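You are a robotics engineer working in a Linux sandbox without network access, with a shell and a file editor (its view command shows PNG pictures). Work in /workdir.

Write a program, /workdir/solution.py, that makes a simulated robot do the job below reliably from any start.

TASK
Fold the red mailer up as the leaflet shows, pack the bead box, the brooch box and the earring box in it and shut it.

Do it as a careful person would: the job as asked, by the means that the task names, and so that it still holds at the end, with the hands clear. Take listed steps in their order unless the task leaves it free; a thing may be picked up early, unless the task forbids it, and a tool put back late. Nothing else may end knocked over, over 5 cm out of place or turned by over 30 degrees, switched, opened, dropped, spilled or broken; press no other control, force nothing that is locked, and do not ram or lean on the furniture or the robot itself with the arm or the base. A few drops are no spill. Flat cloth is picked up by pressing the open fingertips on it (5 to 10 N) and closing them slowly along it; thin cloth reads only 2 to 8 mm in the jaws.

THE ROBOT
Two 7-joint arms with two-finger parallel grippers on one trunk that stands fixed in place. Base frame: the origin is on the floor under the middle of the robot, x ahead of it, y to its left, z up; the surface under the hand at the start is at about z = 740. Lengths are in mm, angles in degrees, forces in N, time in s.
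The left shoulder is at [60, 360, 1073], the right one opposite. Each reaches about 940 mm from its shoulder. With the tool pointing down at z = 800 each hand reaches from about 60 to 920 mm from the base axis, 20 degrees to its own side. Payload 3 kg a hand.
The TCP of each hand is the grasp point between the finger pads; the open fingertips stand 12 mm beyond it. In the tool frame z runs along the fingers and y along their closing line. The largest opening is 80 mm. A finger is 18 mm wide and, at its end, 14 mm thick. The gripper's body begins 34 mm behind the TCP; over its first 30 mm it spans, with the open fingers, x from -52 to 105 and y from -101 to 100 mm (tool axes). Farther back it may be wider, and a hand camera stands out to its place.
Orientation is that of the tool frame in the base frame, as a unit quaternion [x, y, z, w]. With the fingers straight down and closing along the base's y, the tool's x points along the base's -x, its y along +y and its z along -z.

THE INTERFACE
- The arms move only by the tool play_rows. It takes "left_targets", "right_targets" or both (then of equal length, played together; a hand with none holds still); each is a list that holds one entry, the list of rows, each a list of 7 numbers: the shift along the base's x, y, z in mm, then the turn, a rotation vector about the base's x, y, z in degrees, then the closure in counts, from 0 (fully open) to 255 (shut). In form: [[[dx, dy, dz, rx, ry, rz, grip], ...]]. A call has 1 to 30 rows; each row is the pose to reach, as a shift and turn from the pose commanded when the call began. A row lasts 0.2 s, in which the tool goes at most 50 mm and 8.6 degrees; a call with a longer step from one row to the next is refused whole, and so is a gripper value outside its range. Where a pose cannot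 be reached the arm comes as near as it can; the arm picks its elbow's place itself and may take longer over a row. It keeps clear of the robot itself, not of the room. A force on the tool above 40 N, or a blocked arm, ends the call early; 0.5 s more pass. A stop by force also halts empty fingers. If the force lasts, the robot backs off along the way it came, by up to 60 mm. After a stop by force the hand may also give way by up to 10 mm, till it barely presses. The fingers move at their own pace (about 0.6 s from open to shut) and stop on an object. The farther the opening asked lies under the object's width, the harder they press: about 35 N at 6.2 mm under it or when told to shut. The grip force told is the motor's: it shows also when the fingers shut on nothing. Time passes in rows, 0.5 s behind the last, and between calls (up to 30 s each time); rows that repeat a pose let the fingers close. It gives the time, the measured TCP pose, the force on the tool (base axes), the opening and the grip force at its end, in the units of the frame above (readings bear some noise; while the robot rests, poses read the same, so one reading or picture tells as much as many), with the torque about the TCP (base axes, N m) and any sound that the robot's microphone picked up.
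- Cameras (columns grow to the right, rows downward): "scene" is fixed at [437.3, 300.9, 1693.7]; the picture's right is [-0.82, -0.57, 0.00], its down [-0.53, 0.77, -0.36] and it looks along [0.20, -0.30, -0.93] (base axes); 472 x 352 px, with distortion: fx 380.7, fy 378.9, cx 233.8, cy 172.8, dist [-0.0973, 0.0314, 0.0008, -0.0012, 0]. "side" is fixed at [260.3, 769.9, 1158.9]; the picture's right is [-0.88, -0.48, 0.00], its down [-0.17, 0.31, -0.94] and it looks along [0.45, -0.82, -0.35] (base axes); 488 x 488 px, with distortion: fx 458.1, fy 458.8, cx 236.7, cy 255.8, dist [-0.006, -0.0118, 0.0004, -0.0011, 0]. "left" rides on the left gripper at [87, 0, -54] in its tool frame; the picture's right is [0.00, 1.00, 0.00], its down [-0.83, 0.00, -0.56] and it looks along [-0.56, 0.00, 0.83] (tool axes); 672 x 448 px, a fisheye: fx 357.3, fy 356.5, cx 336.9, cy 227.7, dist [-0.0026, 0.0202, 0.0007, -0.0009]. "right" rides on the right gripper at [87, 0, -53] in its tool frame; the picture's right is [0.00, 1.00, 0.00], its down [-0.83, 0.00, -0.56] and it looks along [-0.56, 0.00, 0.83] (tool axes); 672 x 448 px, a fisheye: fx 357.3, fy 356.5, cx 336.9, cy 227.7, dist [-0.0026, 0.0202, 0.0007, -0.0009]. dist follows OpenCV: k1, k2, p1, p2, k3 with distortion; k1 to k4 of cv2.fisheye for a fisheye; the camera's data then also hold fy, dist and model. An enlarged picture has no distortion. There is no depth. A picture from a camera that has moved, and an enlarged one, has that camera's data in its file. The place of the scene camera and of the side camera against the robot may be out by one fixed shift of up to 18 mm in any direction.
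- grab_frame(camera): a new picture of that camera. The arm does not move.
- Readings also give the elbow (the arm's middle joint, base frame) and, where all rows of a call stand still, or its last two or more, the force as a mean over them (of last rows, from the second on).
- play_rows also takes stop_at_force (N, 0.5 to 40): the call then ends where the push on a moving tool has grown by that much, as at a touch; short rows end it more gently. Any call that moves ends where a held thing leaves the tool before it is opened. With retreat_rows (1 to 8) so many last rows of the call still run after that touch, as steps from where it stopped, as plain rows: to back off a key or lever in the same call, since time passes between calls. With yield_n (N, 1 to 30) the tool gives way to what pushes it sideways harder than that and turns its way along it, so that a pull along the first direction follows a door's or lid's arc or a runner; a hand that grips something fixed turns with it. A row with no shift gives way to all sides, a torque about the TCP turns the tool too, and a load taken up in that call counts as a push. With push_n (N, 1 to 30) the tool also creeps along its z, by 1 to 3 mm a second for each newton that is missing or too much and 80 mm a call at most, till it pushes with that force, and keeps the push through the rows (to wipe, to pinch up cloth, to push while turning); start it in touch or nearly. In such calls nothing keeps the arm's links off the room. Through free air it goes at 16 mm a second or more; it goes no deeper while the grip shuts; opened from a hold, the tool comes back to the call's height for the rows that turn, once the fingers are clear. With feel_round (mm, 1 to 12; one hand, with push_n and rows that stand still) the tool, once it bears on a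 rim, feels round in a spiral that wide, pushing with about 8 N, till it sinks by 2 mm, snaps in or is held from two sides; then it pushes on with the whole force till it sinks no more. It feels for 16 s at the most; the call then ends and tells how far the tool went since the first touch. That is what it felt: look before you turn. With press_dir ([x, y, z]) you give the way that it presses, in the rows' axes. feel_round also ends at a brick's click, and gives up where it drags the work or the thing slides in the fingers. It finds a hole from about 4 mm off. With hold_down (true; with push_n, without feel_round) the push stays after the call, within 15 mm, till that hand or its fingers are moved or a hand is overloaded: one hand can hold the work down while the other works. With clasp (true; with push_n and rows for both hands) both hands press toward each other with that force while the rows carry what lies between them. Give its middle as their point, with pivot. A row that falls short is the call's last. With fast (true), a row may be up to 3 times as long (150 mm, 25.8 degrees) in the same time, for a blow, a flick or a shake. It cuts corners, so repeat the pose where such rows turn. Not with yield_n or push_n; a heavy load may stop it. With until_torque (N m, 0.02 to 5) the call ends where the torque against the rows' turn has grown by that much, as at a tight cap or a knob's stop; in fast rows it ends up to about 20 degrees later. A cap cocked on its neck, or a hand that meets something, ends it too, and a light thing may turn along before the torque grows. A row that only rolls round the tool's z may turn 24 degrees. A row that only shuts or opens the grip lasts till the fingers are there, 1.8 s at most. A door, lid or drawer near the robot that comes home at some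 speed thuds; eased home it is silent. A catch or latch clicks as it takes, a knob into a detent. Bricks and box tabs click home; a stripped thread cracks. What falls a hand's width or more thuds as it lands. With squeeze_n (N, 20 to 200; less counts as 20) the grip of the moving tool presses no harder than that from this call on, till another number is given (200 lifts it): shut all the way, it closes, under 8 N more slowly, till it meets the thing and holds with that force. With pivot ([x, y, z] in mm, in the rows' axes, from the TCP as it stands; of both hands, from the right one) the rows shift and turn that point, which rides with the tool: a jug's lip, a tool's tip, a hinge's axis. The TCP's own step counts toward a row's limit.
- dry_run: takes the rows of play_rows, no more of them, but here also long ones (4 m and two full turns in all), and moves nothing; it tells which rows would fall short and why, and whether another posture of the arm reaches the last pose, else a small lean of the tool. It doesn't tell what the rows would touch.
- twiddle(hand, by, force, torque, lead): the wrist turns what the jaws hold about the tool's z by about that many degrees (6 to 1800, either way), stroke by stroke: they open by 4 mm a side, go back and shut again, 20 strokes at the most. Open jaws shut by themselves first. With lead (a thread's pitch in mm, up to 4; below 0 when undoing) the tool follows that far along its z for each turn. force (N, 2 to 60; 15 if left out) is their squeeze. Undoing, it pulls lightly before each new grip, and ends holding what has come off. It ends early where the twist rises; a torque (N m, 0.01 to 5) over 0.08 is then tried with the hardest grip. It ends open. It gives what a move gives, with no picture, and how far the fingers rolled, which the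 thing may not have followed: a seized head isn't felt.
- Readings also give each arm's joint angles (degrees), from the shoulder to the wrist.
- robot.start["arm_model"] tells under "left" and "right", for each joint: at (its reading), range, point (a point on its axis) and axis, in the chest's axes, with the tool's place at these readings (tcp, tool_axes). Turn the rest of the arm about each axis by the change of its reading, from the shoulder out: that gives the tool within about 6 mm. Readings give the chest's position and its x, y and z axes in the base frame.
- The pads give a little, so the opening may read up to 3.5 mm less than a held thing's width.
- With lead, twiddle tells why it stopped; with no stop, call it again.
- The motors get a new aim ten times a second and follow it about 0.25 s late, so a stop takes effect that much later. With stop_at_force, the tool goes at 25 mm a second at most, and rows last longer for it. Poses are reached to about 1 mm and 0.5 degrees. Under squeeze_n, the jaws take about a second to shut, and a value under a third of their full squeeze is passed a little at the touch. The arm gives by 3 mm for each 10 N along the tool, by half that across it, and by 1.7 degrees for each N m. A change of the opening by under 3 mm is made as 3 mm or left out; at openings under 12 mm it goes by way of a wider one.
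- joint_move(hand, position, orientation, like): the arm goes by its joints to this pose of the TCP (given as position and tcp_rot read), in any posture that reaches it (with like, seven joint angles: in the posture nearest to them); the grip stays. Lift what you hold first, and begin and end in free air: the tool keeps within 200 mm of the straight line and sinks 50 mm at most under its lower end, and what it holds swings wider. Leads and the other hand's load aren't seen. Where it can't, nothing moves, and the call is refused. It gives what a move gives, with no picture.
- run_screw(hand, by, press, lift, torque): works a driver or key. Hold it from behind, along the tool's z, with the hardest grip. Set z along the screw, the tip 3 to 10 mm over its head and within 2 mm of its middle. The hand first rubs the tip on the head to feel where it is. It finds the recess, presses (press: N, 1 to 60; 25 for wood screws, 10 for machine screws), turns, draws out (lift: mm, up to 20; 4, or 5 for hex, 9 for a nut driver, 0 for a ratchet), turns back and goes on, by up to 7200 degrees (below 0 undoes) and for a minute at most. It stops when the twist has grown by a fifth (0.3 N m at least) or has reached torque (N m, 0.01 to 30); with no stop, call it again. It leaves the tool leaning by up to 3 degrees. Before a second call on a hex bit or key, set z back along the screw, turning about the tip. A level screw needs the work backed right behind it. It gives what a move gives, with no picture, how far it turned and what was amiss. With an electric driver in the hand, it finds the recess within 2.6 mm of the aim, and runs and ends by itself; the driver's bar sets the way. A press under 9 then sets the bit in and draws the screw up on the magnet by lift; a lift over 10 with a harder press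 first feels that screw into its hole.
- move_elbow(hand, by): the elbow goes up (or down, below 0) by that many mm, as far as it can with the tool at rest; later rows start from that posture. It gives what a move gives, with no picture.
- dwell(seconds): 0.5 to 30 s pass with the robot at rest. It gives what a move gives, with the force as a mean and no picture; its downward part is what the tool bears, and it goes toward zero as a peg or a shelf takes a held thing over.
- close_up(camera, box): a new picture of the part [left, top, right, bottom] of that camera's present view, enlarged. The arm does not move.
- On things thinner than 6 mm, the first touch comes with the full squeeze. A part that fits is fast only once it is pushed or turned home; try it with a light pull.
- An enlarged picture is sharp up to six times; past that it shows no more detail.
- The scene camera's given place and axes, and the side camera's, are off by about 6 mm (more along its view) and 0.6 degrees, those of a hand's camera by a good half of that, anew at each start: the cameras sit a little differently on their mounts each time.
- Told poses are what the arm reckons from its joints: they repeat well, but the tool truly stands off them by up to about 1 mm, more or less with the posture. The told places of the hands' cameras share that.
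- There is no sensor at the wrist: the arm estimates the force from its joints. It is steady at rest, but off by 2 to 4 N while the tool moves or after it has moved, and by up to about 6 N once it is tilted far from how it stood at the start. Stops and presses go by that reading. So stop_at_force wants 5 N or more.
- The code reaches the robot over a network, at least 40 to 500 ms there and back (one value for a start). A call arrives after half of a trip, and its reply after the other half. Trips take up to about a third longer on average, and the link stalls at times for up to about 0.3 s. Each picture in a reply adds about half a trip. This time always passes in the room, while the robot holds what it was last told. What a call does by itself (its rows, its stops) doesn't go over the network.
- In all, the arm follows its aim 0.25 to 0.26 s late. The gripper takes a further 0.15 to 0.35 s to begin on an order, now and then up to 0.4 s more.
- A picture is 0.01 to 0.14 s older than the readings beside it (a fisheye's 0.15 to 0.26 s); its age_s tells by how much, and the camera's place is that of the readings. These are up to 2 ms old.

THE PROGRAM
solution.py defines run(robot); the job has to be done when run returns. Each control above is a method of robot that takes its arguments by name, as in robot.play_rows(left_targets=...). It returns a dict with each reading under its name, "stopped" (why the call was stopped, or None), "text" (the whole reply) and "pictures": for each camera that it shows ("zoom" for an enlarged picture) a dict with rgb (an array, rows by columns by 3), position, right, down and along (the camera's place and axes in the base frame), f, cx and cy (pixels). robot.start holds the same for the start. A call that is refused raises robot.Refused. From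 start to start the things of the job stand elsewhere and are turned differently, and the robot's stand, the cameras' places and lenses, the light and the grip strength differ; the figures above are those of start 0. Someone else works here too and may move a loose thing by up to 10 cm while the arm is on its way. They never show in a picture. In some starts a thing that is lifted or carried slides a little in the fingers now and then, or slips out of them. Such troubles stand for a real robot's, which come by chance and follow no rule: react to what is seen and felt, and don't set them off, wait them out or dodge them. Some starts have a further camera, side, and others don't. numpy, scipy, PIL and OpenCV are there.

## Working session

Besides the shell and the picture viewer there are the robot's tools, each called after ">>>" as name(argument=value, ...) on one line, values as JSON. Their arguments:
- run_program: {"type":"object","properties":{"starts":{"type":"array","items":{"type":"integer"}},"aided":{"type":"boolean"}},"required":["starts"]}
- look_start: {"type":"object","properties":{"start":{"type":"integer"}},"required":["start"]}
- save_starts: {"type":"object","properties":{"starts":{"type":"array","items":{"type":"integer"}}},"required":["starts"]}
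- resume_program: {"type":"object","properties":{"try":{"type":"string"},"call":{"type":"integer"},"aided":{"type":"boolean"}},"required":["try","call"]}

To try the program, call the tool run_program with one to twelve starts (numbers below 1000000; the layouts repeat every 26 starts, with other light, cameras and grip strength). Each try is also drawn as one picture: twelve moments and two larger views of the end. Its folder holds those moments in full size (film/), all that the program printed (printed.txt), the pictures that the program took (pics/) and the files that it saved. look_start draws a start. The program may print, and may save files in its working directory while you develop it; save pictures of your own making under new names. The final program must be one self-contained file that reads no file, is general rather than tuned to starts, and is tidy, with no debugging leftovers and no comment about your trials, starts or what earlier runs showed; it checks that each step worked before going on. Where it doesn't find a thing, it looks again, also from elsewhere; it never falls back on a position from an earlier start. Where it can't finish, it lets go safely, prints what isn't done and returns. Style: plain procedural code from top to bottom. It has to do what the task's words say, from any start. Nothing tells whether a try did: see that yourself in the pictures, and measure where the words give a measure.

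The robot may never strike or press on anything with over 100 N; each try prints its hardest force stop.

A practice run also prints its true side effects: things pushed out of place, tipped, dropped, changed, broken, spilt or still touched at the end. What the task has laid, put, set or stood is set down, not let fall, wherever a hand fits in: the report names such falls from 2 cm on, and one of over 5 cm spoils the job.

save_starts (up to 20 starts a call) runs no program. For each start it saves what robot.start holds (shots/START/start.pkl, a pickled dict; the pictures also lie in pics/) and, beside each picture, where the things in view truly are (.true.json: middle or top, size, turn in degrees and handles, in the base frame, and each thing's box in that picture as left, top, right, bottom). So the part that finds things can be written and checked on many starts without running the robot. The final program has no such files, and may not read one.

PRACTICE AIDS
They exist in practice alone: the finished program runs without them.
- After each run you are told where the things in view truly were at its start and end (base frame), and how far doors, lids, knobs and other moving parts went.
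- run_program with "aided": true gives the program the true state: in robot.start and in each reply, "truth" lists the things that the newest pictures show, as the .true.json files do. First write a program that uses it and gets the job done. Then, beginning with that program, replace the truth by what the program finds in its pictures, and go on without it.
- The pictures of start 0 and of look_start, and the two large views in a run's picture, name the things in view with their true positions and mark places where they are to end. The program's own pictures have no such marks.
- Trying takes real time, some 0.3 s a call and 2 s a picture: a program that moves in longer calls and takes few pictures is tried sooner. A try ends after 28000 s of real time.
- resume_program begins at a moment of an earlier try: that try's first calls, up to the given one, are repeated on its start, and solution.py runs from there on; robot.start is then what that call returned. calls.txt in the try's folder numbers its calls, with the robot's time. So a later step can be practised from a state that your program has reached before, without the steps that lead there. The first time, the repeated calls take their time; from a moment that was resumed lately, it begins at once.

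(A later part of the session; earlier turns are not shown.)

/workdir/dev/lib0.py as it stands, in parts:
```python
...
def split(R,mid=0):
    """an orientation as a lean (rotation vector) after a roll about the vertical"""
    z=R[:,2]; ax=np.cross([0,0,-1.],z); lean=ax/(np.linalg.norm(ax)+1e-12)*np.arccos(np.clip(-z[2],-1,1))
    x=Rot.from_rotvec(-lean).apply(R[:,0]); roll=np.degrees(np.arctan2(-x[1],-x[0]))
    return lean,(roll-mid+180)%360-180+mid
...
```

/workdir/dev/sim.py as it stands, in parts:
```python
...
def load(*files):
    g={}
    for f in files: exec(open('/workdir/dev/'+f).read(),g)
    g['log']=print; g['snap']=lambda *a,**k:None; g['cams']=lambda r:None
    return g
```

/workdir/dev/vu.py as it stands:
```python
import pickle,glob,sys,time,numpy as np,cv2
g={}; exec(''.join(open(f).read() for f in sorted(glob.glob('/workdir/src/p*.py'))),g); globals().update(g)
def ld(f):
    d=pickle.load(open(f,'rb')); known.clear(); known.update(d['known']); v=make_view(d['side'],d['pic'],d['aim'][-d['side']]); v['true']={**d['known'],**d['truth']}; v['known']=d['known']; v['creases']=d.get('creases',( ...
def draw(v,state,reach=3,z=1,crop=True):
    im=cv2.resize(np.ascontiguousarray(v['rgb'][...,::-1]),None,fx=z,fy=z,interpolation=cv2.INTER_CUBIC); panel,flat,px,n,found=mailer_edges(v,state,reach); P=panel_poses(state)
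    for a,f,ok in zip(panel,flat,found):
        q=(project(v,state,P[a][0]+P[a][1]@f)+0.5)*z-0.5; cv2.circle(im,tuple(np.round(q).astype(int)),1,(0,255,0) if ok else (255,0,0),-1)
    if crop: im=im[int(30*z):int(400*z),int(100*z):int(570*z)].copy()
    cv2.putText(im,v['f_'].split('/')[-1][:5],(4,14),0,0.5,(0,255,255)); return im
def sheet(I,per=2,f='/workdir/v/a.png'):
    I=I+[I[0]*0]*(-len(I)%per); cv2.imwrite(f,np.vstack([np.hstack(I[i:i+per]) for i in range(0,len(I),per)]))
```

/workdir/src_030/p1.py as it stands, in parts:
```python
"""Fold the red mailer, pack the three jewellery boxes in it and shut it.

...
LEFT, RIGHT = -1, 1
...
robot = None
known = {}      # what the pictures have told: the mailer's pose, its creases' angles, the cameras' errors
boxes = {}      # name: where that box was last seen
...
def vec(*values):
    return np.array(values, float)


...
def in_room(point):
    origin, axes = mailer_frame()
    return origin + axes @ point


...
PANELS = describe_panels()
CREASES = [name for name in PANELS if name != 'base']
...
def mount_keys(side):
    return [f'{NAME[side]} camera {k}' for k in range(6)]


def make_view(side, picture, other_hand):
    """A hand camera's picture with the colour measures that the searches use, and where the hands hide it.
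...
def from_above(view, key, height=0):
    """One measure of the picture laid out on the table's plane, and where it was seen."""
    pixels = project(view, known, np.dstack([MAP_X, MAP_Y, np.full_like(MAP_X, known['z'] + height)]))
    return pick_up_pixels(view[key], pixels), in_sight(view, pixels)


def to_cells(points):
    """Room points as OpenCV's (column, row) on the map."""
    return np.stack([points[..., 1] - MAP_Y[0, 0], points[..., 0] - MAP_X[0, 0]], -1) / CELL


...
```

View /workdir/runs/030_start27/film.png

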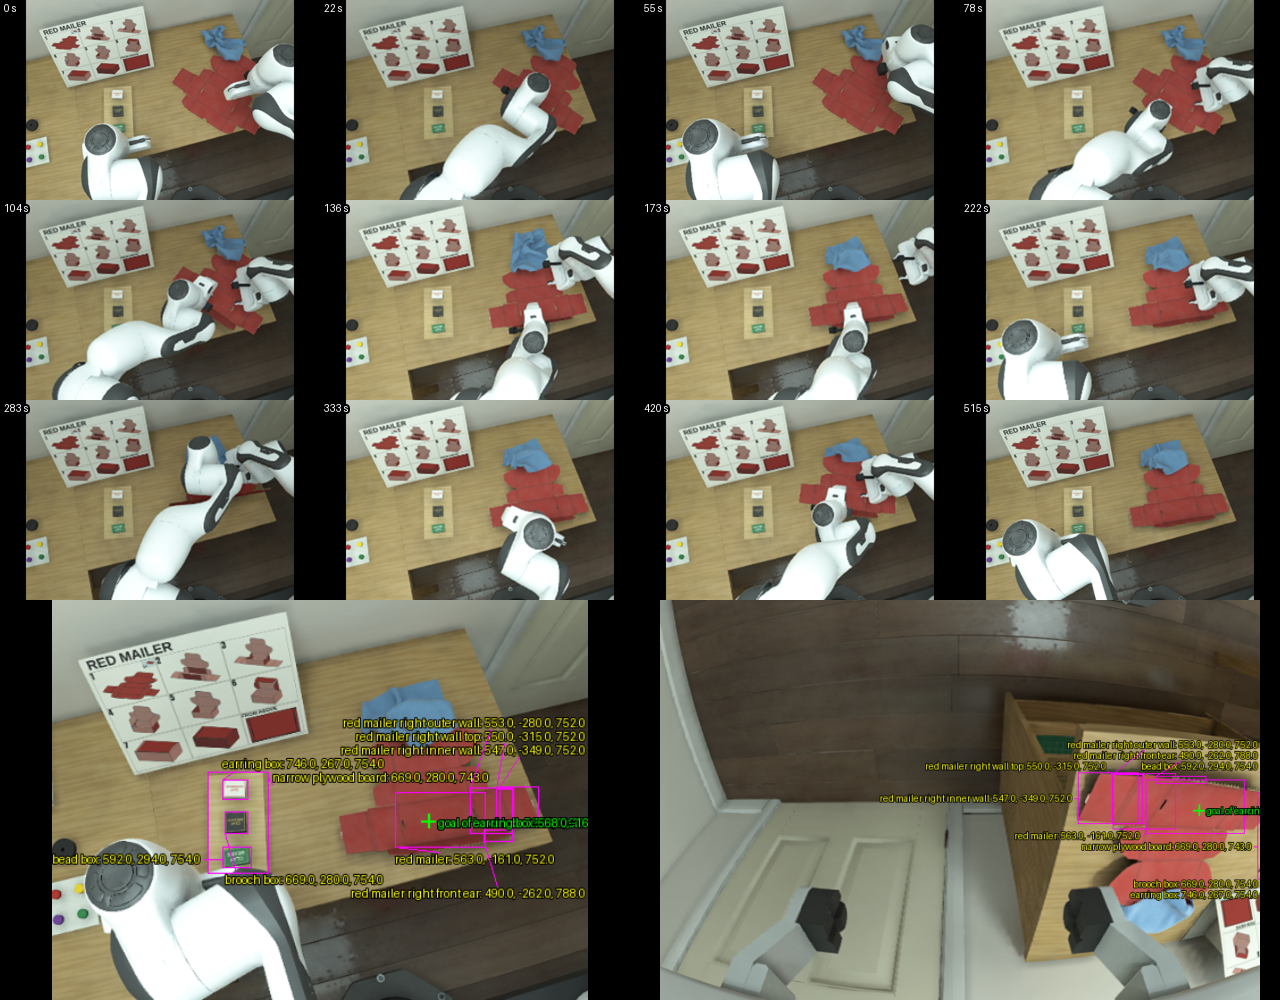

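View /workdir/runs/030_start36/film.png

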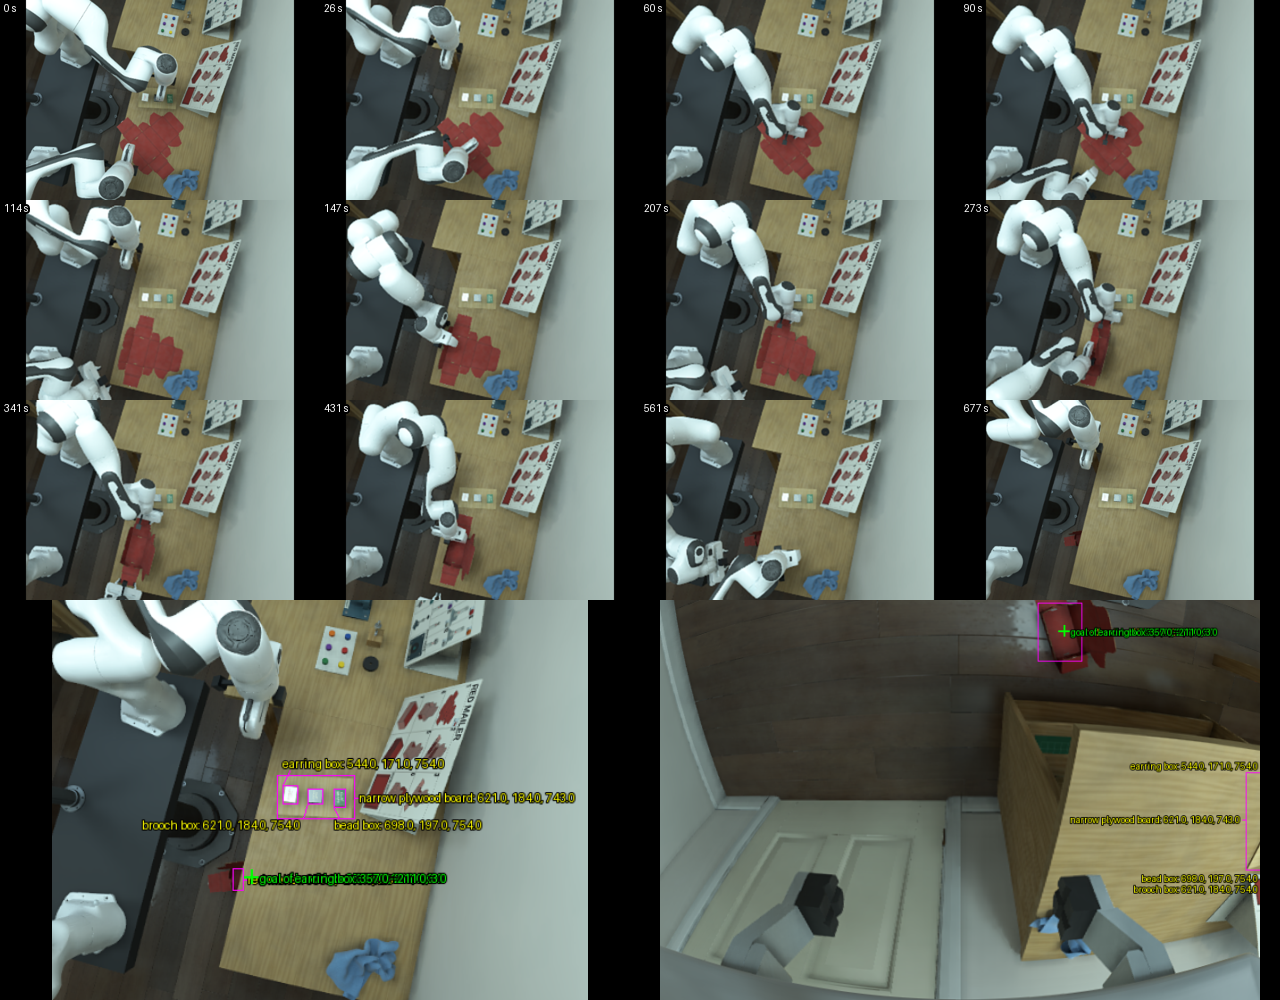

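View /workdir/runs/030_start50/film.png

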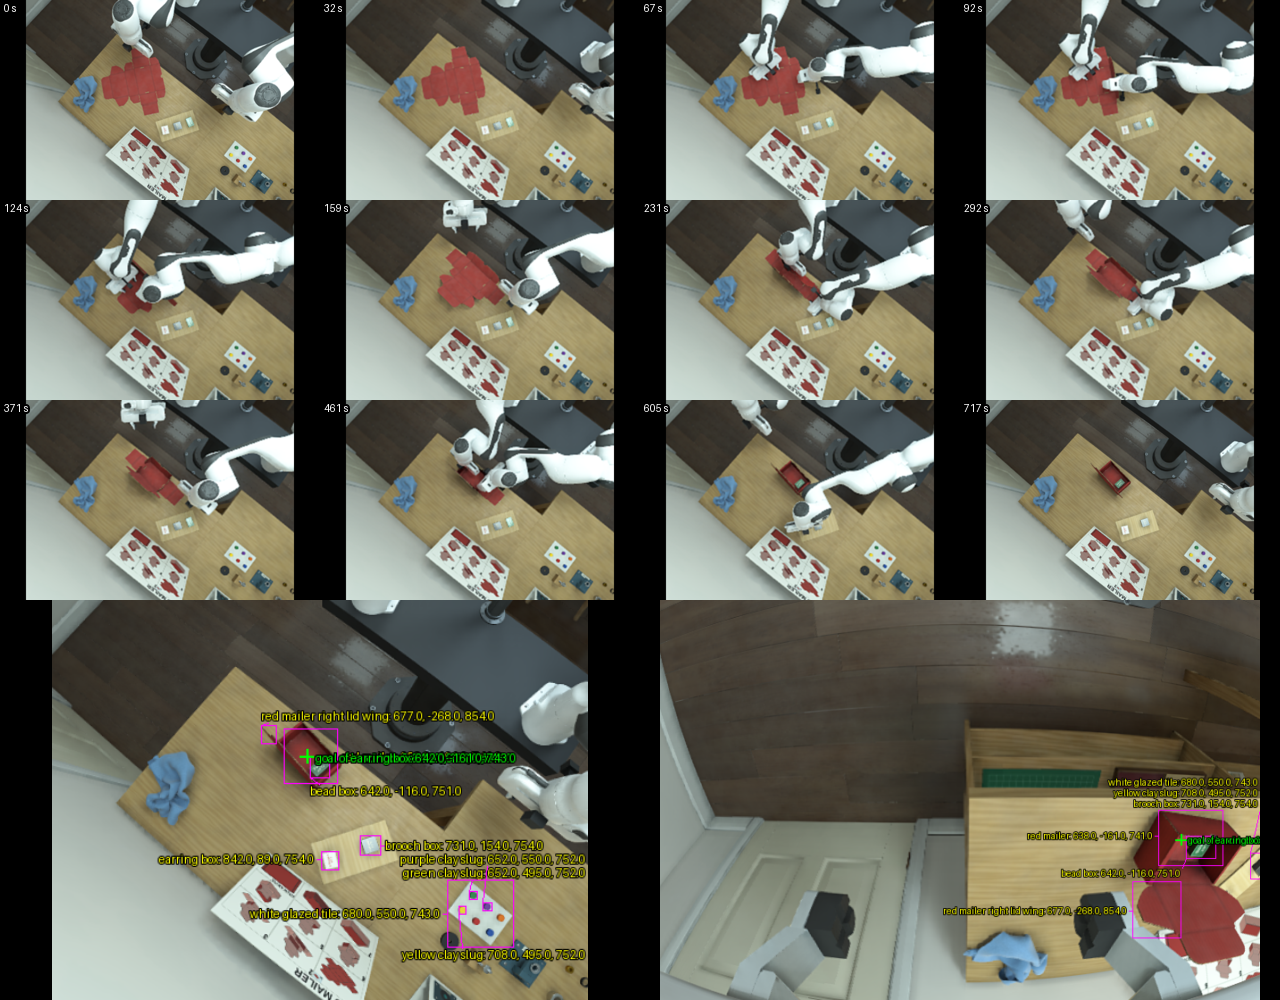

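```bash
cd /workdir; ls runs/030_start27/pics | head -20; ls runs/030_start27/film; ls runs/030_start27/*.pkl | head; python - <<'EOF'
import cv2,glob,numpy as np
fs=sorted(glob.glob('/workdir/runs/030_start27/pics/*.png'))
I=[cv2.resize(cv2.imread(f),(504,336)) for f in fs[:15]]; print([f.split('/')[-1] for f in fs[:15]])
cv2.imwrite('/workdir/v/a.png',np.vstack([np.hstack(I[i:i+3]) for i in range(0,15,3)]))
EOF
```

```text
000_left.json
000_left.png
000_right.json
000_right.png
000_scene.json
000_scene.png
000_side.json
000_side.png
002_left.json
002_left.png
005_right.json
005_right.png
016_left.json
016_left.png
018_left.json
018_left.png
022_right.json
022_right.png
025_right.json
025_right.png
00_0s.png
01_22s.png
02_55s.png
03_78s.png
04_104s.png
05_136s.png
06_173s.png
07_222s.png
08_283s.png
09_333s.png
10_420s.png
11_515s.png
runs/030_start27/v0004_boxes.pkl
runs/030_start27/v0029_look.pkl
runs/030_start27/v0052_look.pkl
runs/030_start27/v0071_look.pkl
runs/030_start27/v0084_twoleft.pkl
runs/030_start27/v0084_tworight.pkl
runs/030_start27/v0092_look.pkl
runs/030_start27/v0103_look.pkl
runs/030_start27/v0123_look.pkl
runs/030_start27/v0136_twoleft.pkl
['000_left.png', '000_right.png', '000_scene.png', '000_side.png', '002_left.png', '005_right.png', '016_left.png', '018_left.png', '022_right.png', '025_right.png', '027_right.png', '028_scene.png', '029_zoom.png', '037_left.png', '038_zoom.png']
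```

View /workdir/v/a.png

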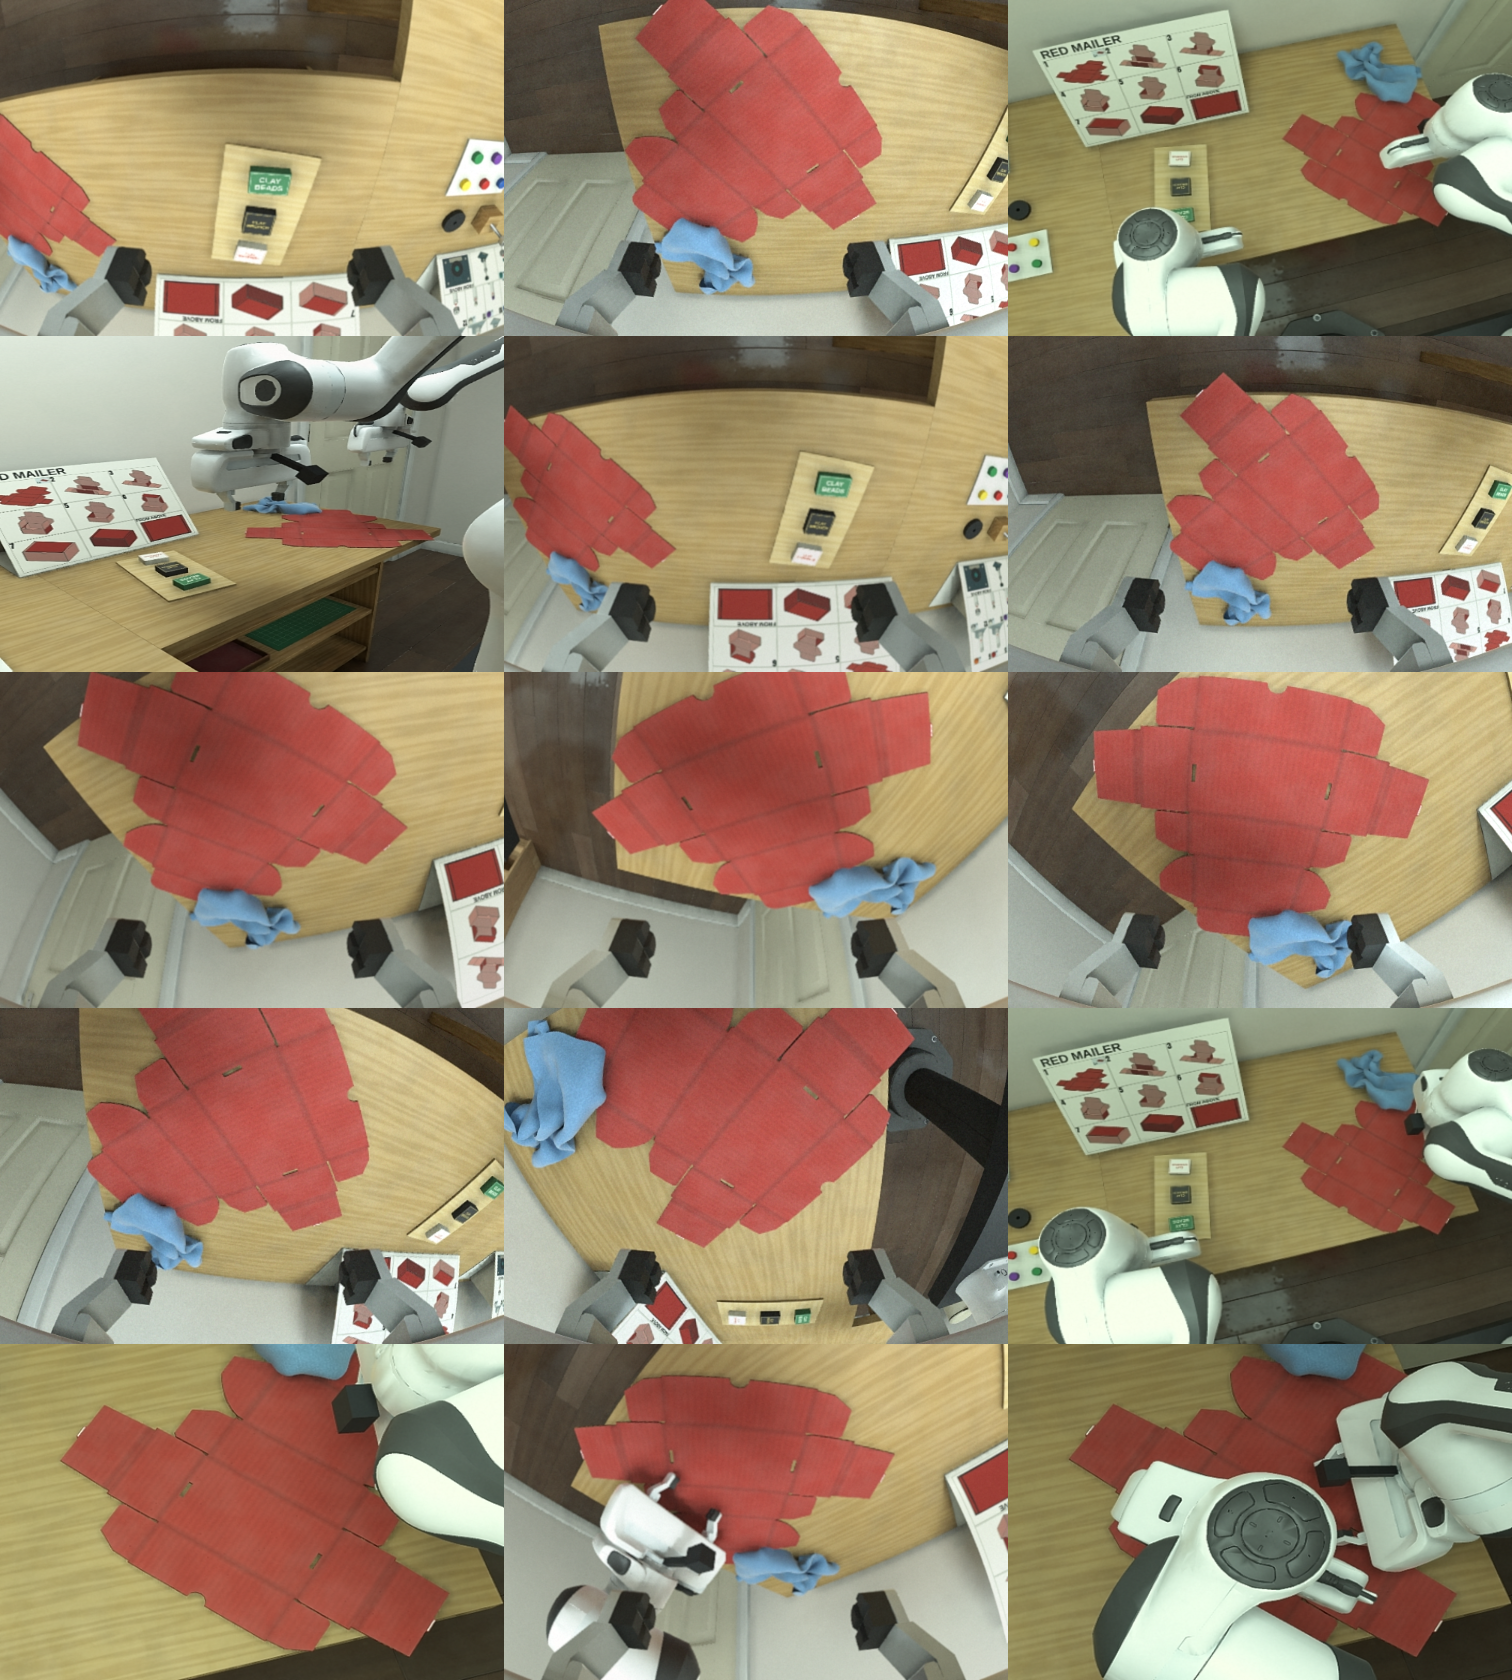

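```bash
cd /workdir; ls shots | tr '\n' ' '; cat > dev/top2.py <<'EOF'
from vu import *
import json,os
I=[]
for n in range(26):
    d=pickle.load(open(f'/workdir/shots/{n}/start.pkl','rb')); known.clear(); known.update(dict.fromkeys(CREASES+mount_keys(LEFT)+mount_keys(RIGHT),0.)); known['z']=740.
    tj=[json.load(open(f)) for f in glob.glob(f'/workdir/shots/{n}/pics/*.true.json')]
    things={t['name']:t for j in tj for t in (j if isinstance(j,list) else j.get('things',[]))}
    m=things['red mailer']; known.update(x=m['centre'][0],y=m['centre'][1],yaw=m['yaw'])
    v=make_view(RIGHT,d['pictures']['right'],(vec(0,0,5000),np.eye(3),0))
    im,_=from_above(v,'colour'); im=np.uint8(im[...,::-1]).copy()
    for p in PANELS.values(): cv2.polylines(im,[np.int32(to_cells(np.array([in_room(vec(u,w,0)) for u,w in p[3]])))],True,(0,255,255),1)
    im=im[30:270,60:290].copy(); cv2.putText(im,f"{n} z{m['centre'][2]:.1f}",(4,14),0,0.5,(0,0,0),2); I.append(im)
sheet(I,7)
EOF
cd dev; python top2.py
```

```text
0 1 10 11 12 13 14 15 16 17 18 19 2 20 21 22 23 24 25 3 4 5 6 7 8 9 
```

View /workdir/v/a.png

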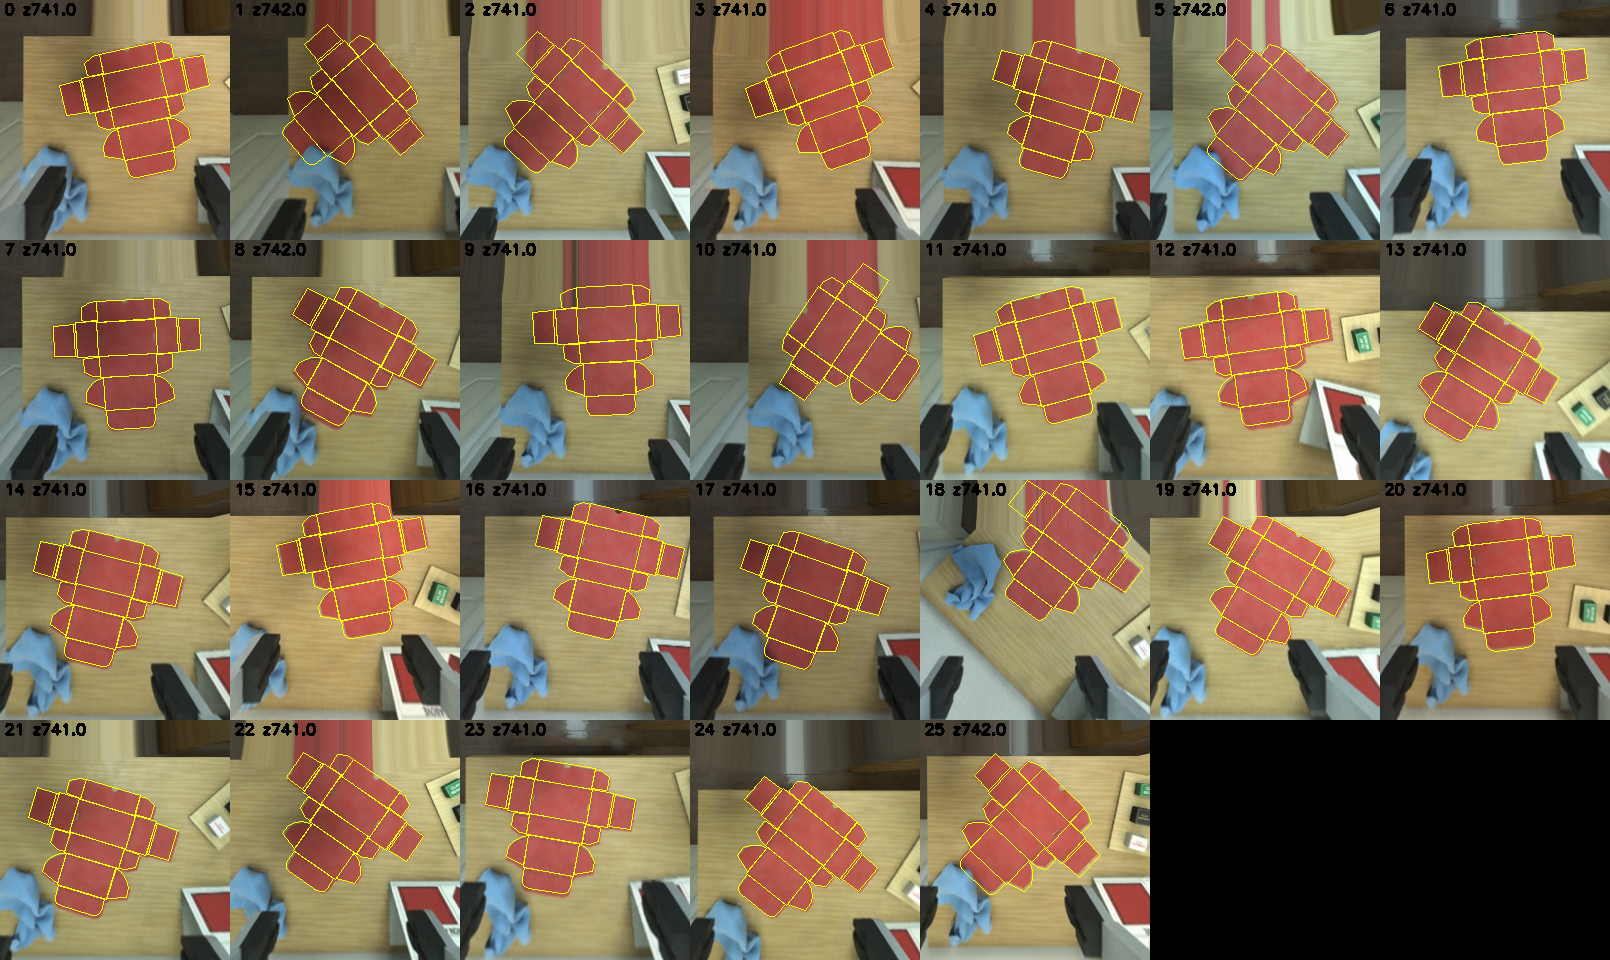

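```bash
cd /workdir; python - <<'EOF'
import pickle,glob,json,numpy as np
for f in sorted(glob.glob('runs/030_start27/v*.pkl'))[:8]:
    d=pickle.load(open(f,'rb')); T=d['T']; print(f[-20:],[k for k in T if 'cloth' in k],{k:(T[k]['centre'],T[k].get('tilt')) for k in T if k in('tuck flap','lid','red mailer','buffing cloth','left lid wing','right lid wing')})
for n in (0,1,5,8,25,2,14,21):
    th={}
    for f in glob.glob(f'shots/{n}/pics/*.true.json'):
        j=json.load(open(f)); th.update({t['name']:t for t in (j if isinstance(j,list) else j.get('things',[]))})
    print(n,{k.replace('red mailer ',''):th[k]['centre'][2] for k in th if 'mailer' in k and 'centre' in th[k] and ('tuck' in k or 'lid' in k or 'front' in k)}, th.get('buffing cloth'))
EOF
ls runs/030_start27/pics | sed -n 28,60p | grep png | tr '\n' ' '; python - <<'EOF'
import cv2,glob,numpy as np
I=[]
for n in (1,5,8,25):
    for c in('right','side','scene'):
        fs=glob.glob(f'/workdir/shots/{n}/pics/*_{c}.png')
        if not fs: I.append(np.zeros((400,400,3),np.uint8)); continue
        im=cv2.imread(fs[0]); b=im.astype(int); m=np.uint8((b[...,0]-b[...,2]>45)&(b[...,0]>110)); k,l,s,ce=cv2.connectedComponentsWithStats(m)
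        if k<2: I.append(np.zeros((400,400,3),np.uint8)); continue
        x,y=ce[1+s[1:,4].argmax()]; r=80 if c=='right' else 55
        I.append(cv2.resize(cv2.getRectSubPix(im,(2*r,2*r),(x,y)),(400,400),interpolation=cv2.INTER_CUBIC))
cv2.imwrite('/workdir/v/a.png',np.hstack([np.vstack(I[i:i+3]) for i in range(0,12,3)]))
EOF
```

```text
rt27/v0004_boxes.pkl [] {'red mailer': ([610.0, -168.0, 742.0], 0), 'right lid wing': ([643.0, -358.0, 743.0], None), 'lid': ([719.0, -292.0, 743.0], None)}
art27/v0029_look.pkl [] {'red mailer': ([611.0, -168.0, 741.0], 0), 'right lid wing': ([643.0, -358.0, 742.0], None), 'lid': ([719.0, -293.0, 742.0], None), 'left lid wing': ([794.0, -227.0, 742.0], None)}
art27/v0052_look.pkl [] {'red mailer': ([562.0, -157.0, 742.0], 0)}
art27/v0071_look.pkl [] {'red mailer': ([565.0, -157.0, 753.0], 12)}
27/v0084_twoleft.pkl [] {'red mailer': ([565.0, -157.0, 753.0], 12)}
7/v0084_tworight.pkl [] {'red mailer': ([565.0, -157.0, 753.0], 12)}
art27/v0092_look.pkl [] {'red mailer': ([573.0, -150.0, 741.0], 0), 'right lid wing': ([717.0, -278.0, 747.0], None), 'lid': ([735.0, -179.0, 746.0], None), 'tuck flap': ([811.0, -193.0, 754.0], None)}
art27/v0103_look.pkl [] {'red mailer': ([561.0, -160.0, 742.0], 0)}
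0 {'front wall': 741.0, 'right front ear': 741.0, 'left front ear': 741.0} None
1 {'front wall': 742.0, 'right front ear': 742.0, 'left front ear': 742.0} None
5 {'right lid wing': 742.0, 'right front ear': 742.0, 'lid': 742.0, 'front wall': 742.0, 'tuck flap': 742.0} None
8 {'front wall': 742.0, 'right front ear': 742.0, 'left front ear': 742.0} None
25 {'right front ear': 742.0, 'right lid wing': 742.0, 'front wall': 742.0, 'lid': 742.0} None
2 {'lid': 741.0, 'front wall': 741.0, 'right lid wing': 741.0, 'right front ear': 741.0} None
14 {'right front ear': 741.0, 'front wall': 741.0, 'left front ear': 741.0, 'right lid wing': 741.0} None
21 {'right front ear': 741.0, 'front wall': 741.0, 'left front ear': 741.0} None
037_left.png 038_zoom.png 054_zoom.png 066_zoom.png 068_right.png 069_zoom.png 086_zoom.png 093_right.png 094_zoom.png 095_zoom.png 103_left.png 107_right.png 109_zoom.png 117_left.png 118_zoom.png 128_zoom.png 130_right.png 
```

View /workdir/v/a.png

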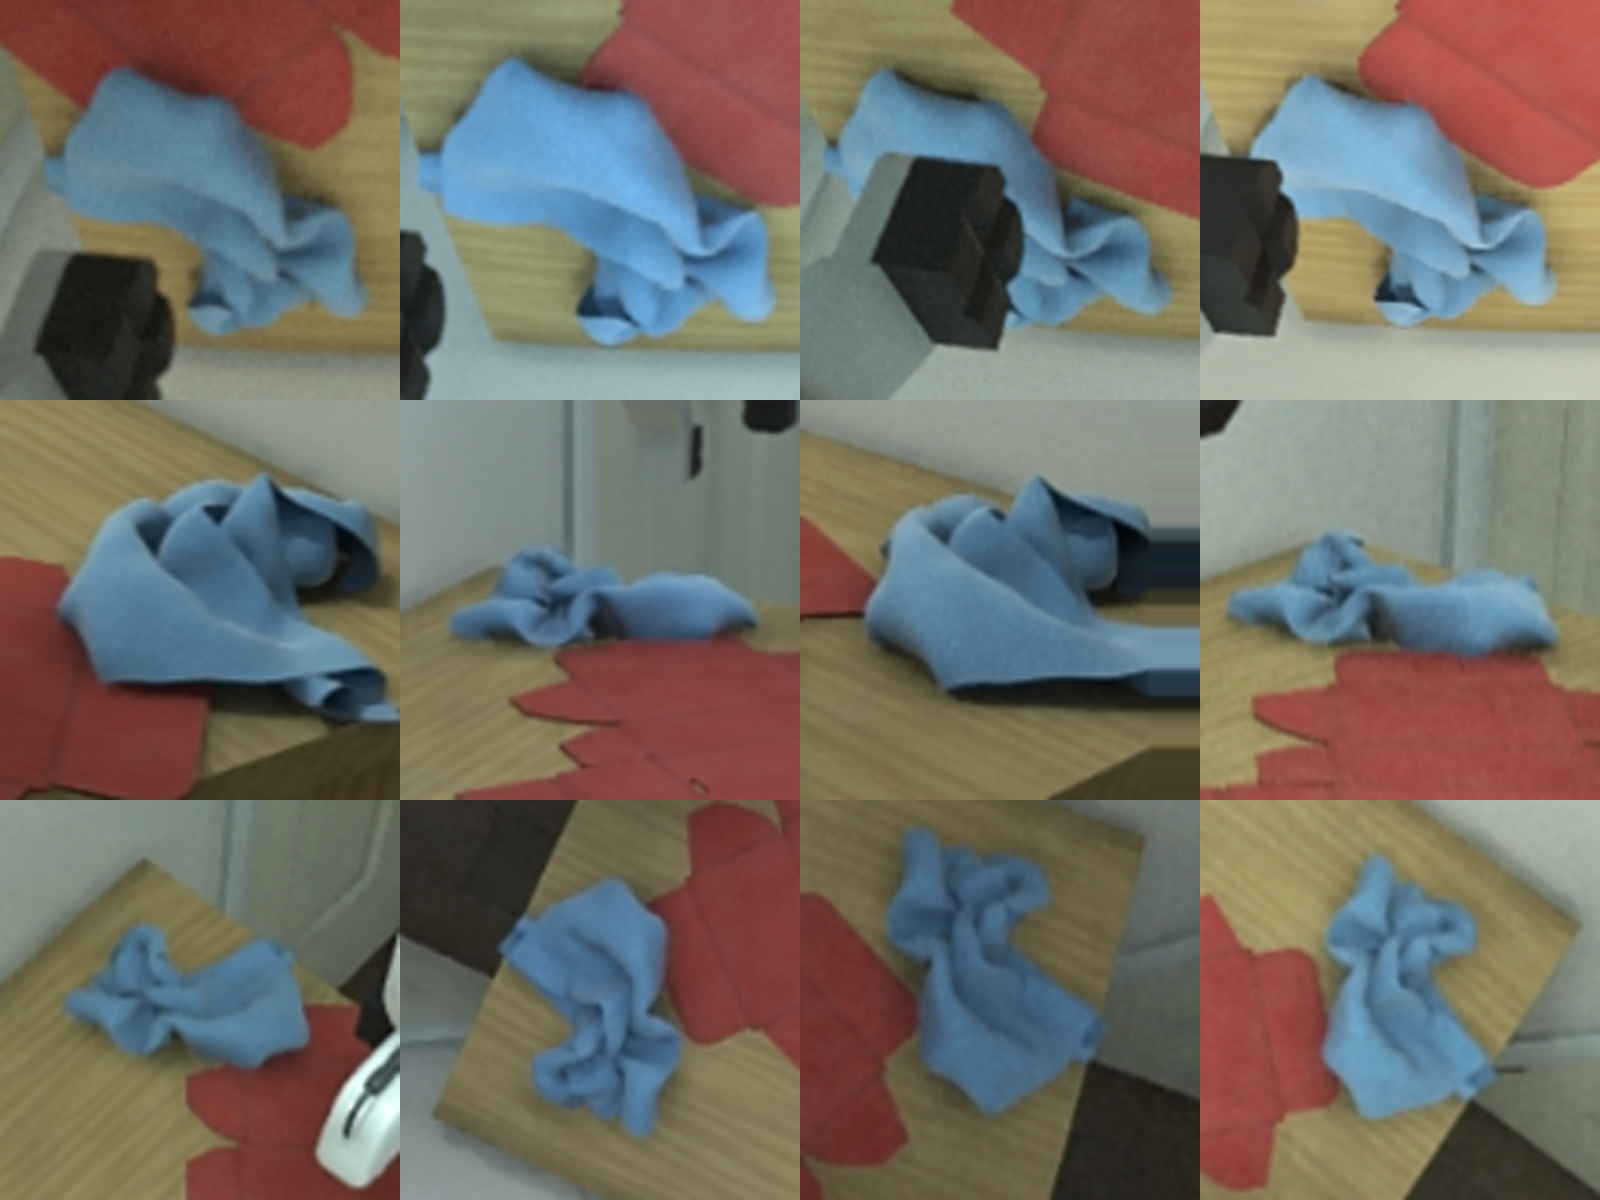

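```bash
cd /workdir; python - <<'EOF'
import cv2,glob,numpy as np
R='/workdir/runs/030_start27/'
fs=[R+'film/03_78s.png',R+'film/04_104s.png',R+'film/05_136s.png',R+'film/06_173s.png']
I=[]
for f in fs:
    im=cv2.imread(f); h,w=im.shape[:2]; I.append(cv2.resize(im[0:int(h*.6),int(w*.5):],(400,360),interpolation=cv2.INTER_CUBIC))
J=[cv2.resize(cv2.imread(R+'pics/'+n+'.png'),(800,533)) for n in('068_right','093_right','107_right','117_left')]
cv2.imwrite('/workdir/v/a.png',np.vstack([np.hstack(I),np.hstack(J[:2]),np.hstack(J[2:])]))
EOF
```

```text
(no output)
```

View /workdir/v/a.png

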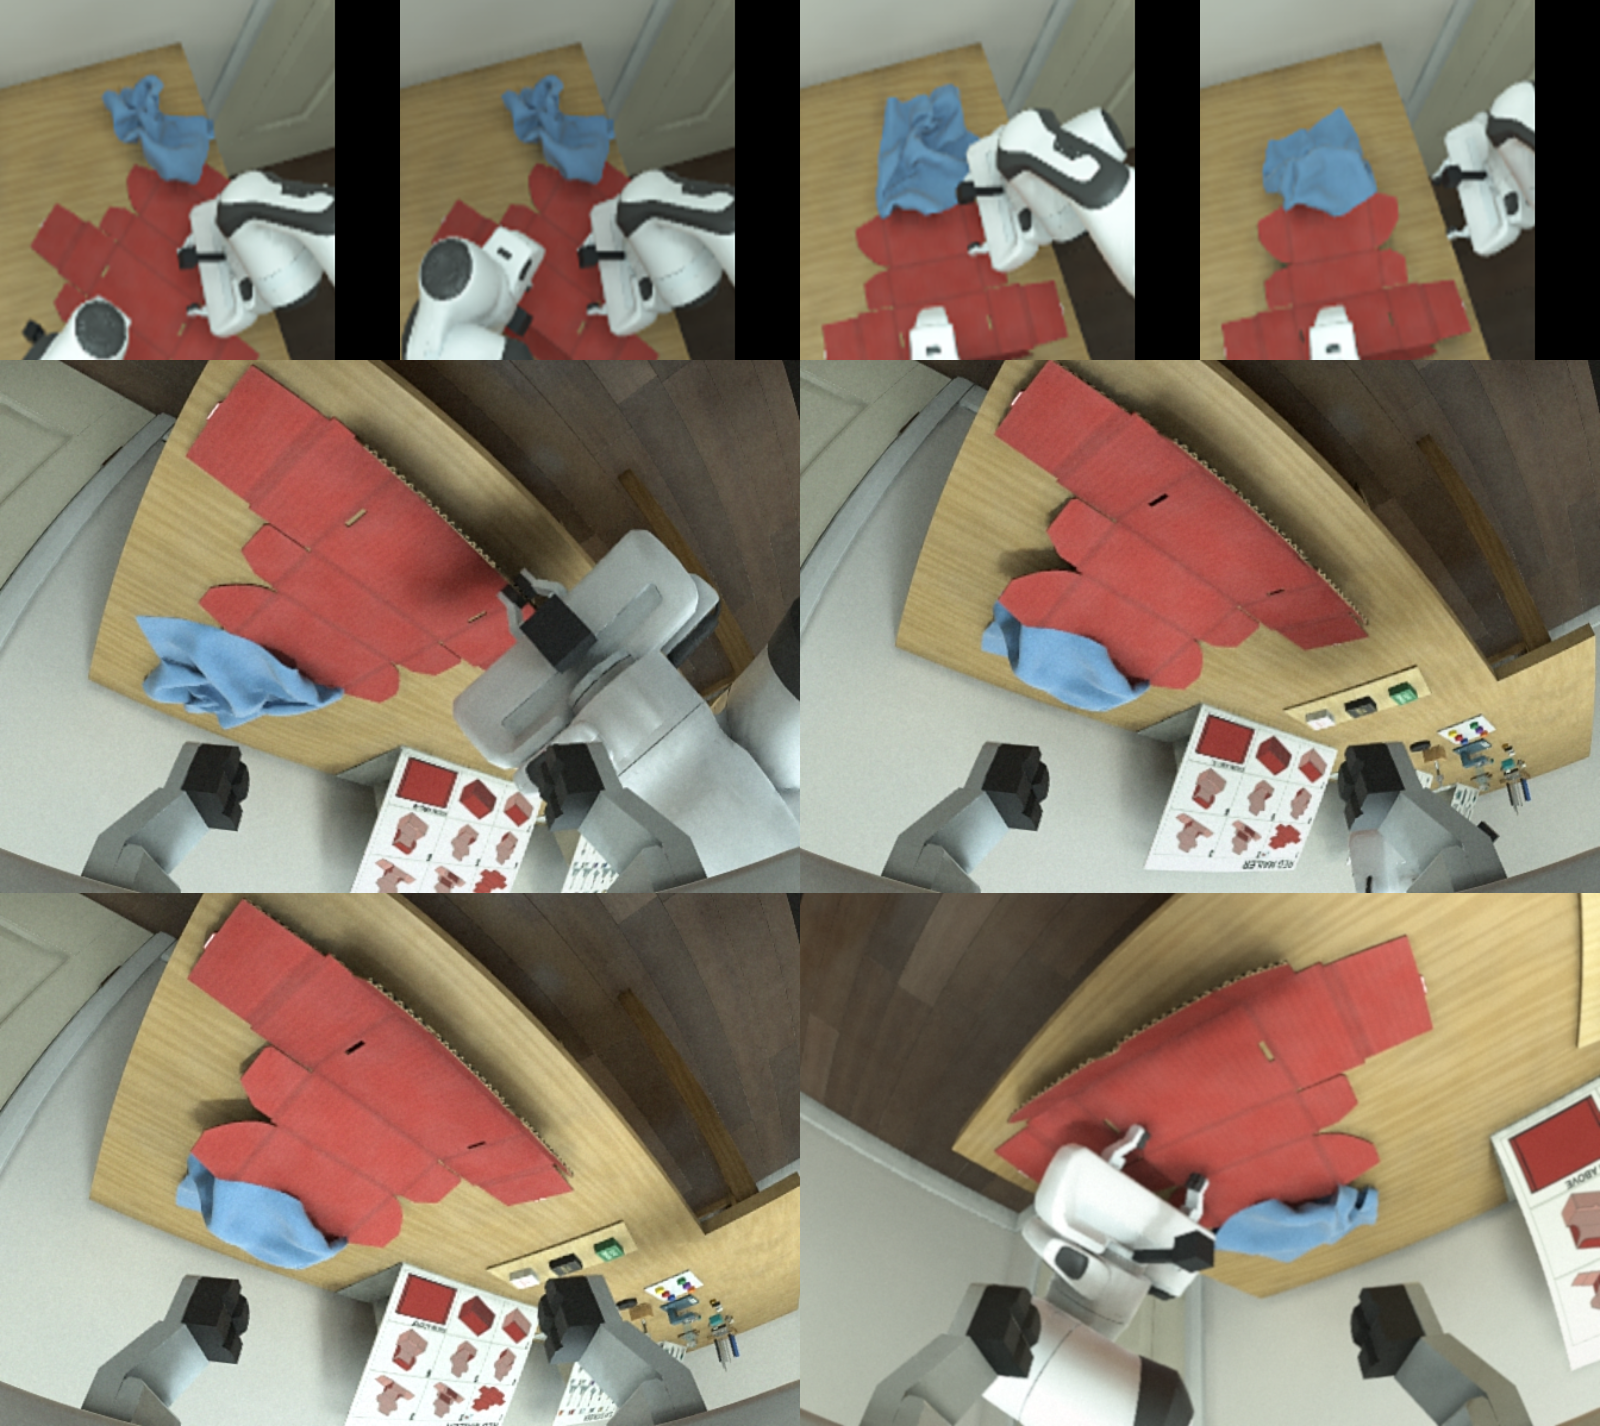

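```bash
cd /workdir; ls runs | tail -14; grep -n -i -E "hold|press|shut|lid" runs/027*/log.txt | cut -c1-230 | head -50; head -3 runs/030_start35/calls.txt | cut -c1-300; grep -n "" runs/030_start35/calls.txt | sed -n '440,450p' | cut -c1-250
```

```text
026_start9
027_start9
028_start10
028_start12
028_start13
028_start18
028_start21
028_start25
029_start10
029_start9
030_start27
030_start35
030_start36
030_start50
23:wing shut t537 l:-46,47,128 F-4,1,-3 w12  M1,0,2 y-92 F=90 B=90 tuck=43 Lw=164
27:hold t573 l:-81,-0,73 F-4,-5,17 w54  M-0,-0,1 y-92 F=90 B=90 tuck=43 Lw=97
29:wing shut t588 r:45,47,128 F1,2,2 w13  M-0,1,2 y-92 B=90 tuck=43 Lw=98 Rw=163
35:k4 t616 r:-1,35,151 F-2,-0,3 w46  M-0,1,1 y-92 F=90 B=90 lid=8 tuck=110 Lw=97 Rw=95
36:k5 t618 r:-1,17,142 F-1,1,5 w37  M-0,1,1 y-91 F=90 B=91 lid=13 tuck=114 Lw=99 Rw=95
37:k6 t620 r:-1,-1,128 F-2,1,6 w36  M1,1,1 y-92 F=90 B=91 lid=27 tuck=114 Lw=99 Rw=95
38:k7 t622 r:-1,-13,110 F-2,-1,7 w38  M1,1,1 y-92 F=90 B=91 lid=42 tuck=116 Lw=99 Rw=95
39:k8 t624 r:-1,-19,97 F-1,-1,6 w42  M1,1,1 y-92 F=90 B=91 lid=53 tuck=113 Lw=97 Rw=95
40:k9 t626 r:-1,-20,84 F-2,-1,2 w48  M1,1,1 y-92 F=90 B=90 lid=63 tuck=110 Lw=97 Rw=95
41:in t628 r:-0,-25,81 F-1,1,2 w60  M1,1,1 y-92 F=89 B=91 lid=64 tuck=106 Lw=97 Rw=95
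42:in t629 r:-1,-31,76 F-2,3,2 w60  M1,1,1 y-92 F=89 B=91 lid=73 tuck=102 Lw=97 Rw=95
43:in t630 r:-0,-36,71 F-3,2,2 w64  M1,1,1 y-92 F=89 B=91 lid=82 tuck=97 Lw=97 Rw=95
44:down t634 r:-1,-34,68 F-0,-0,2 w63  M1,2,1 y-92 F=89 B=91 lid=88 tuck=92 Lw=97 Rw=95
45:down t636 r:-1,-34,66 F-1,-0,3 w63  M-0,2,1 y-92 F=89 B=91 lid=89 tuck=90 Lw=97 Rw=95
46:eased t642 l:-161,1,75 F-0,-1,-3 w57 r:0,-34,72 F-1,1,-2 w63  M-0,2,2 y-92 F=89 B=91 lid=90 tuck=90 Lw=97 Rw=95
47:shut t647 l:-161,1,75 F-1,-1,-4 w57 r:-0,-34,150 F-2,1,-1 w63  M-0,2,2 y-92 F=89 lid=90 tuck=90 Lw=97 Rw=95
48:end t656 l:-260,-22,200 F1,-1,-2 w57 r:260,-22,200 F-1,1,0 w63  M-0,-0,2 y-92 lid=90 Lw=97 Rw=95
1 2.3 s play_rows
2 2.4 s grab_frame
3 5.3 s play_rows
440:440 909.6 s play_rows
441:441 911.3 s play_rows
442:442 912.7 s play_rows
443:443 913.8 s play_rows
444:444 914.8 s play_rows
445:445 915.7 s play_rows
446:446 915.8 s close_up
447:447 917.1 s play_rows
448:448 919.7 s play_rows
449:449 921.8 s play_rows
450:450 923.4 s play_rows
```

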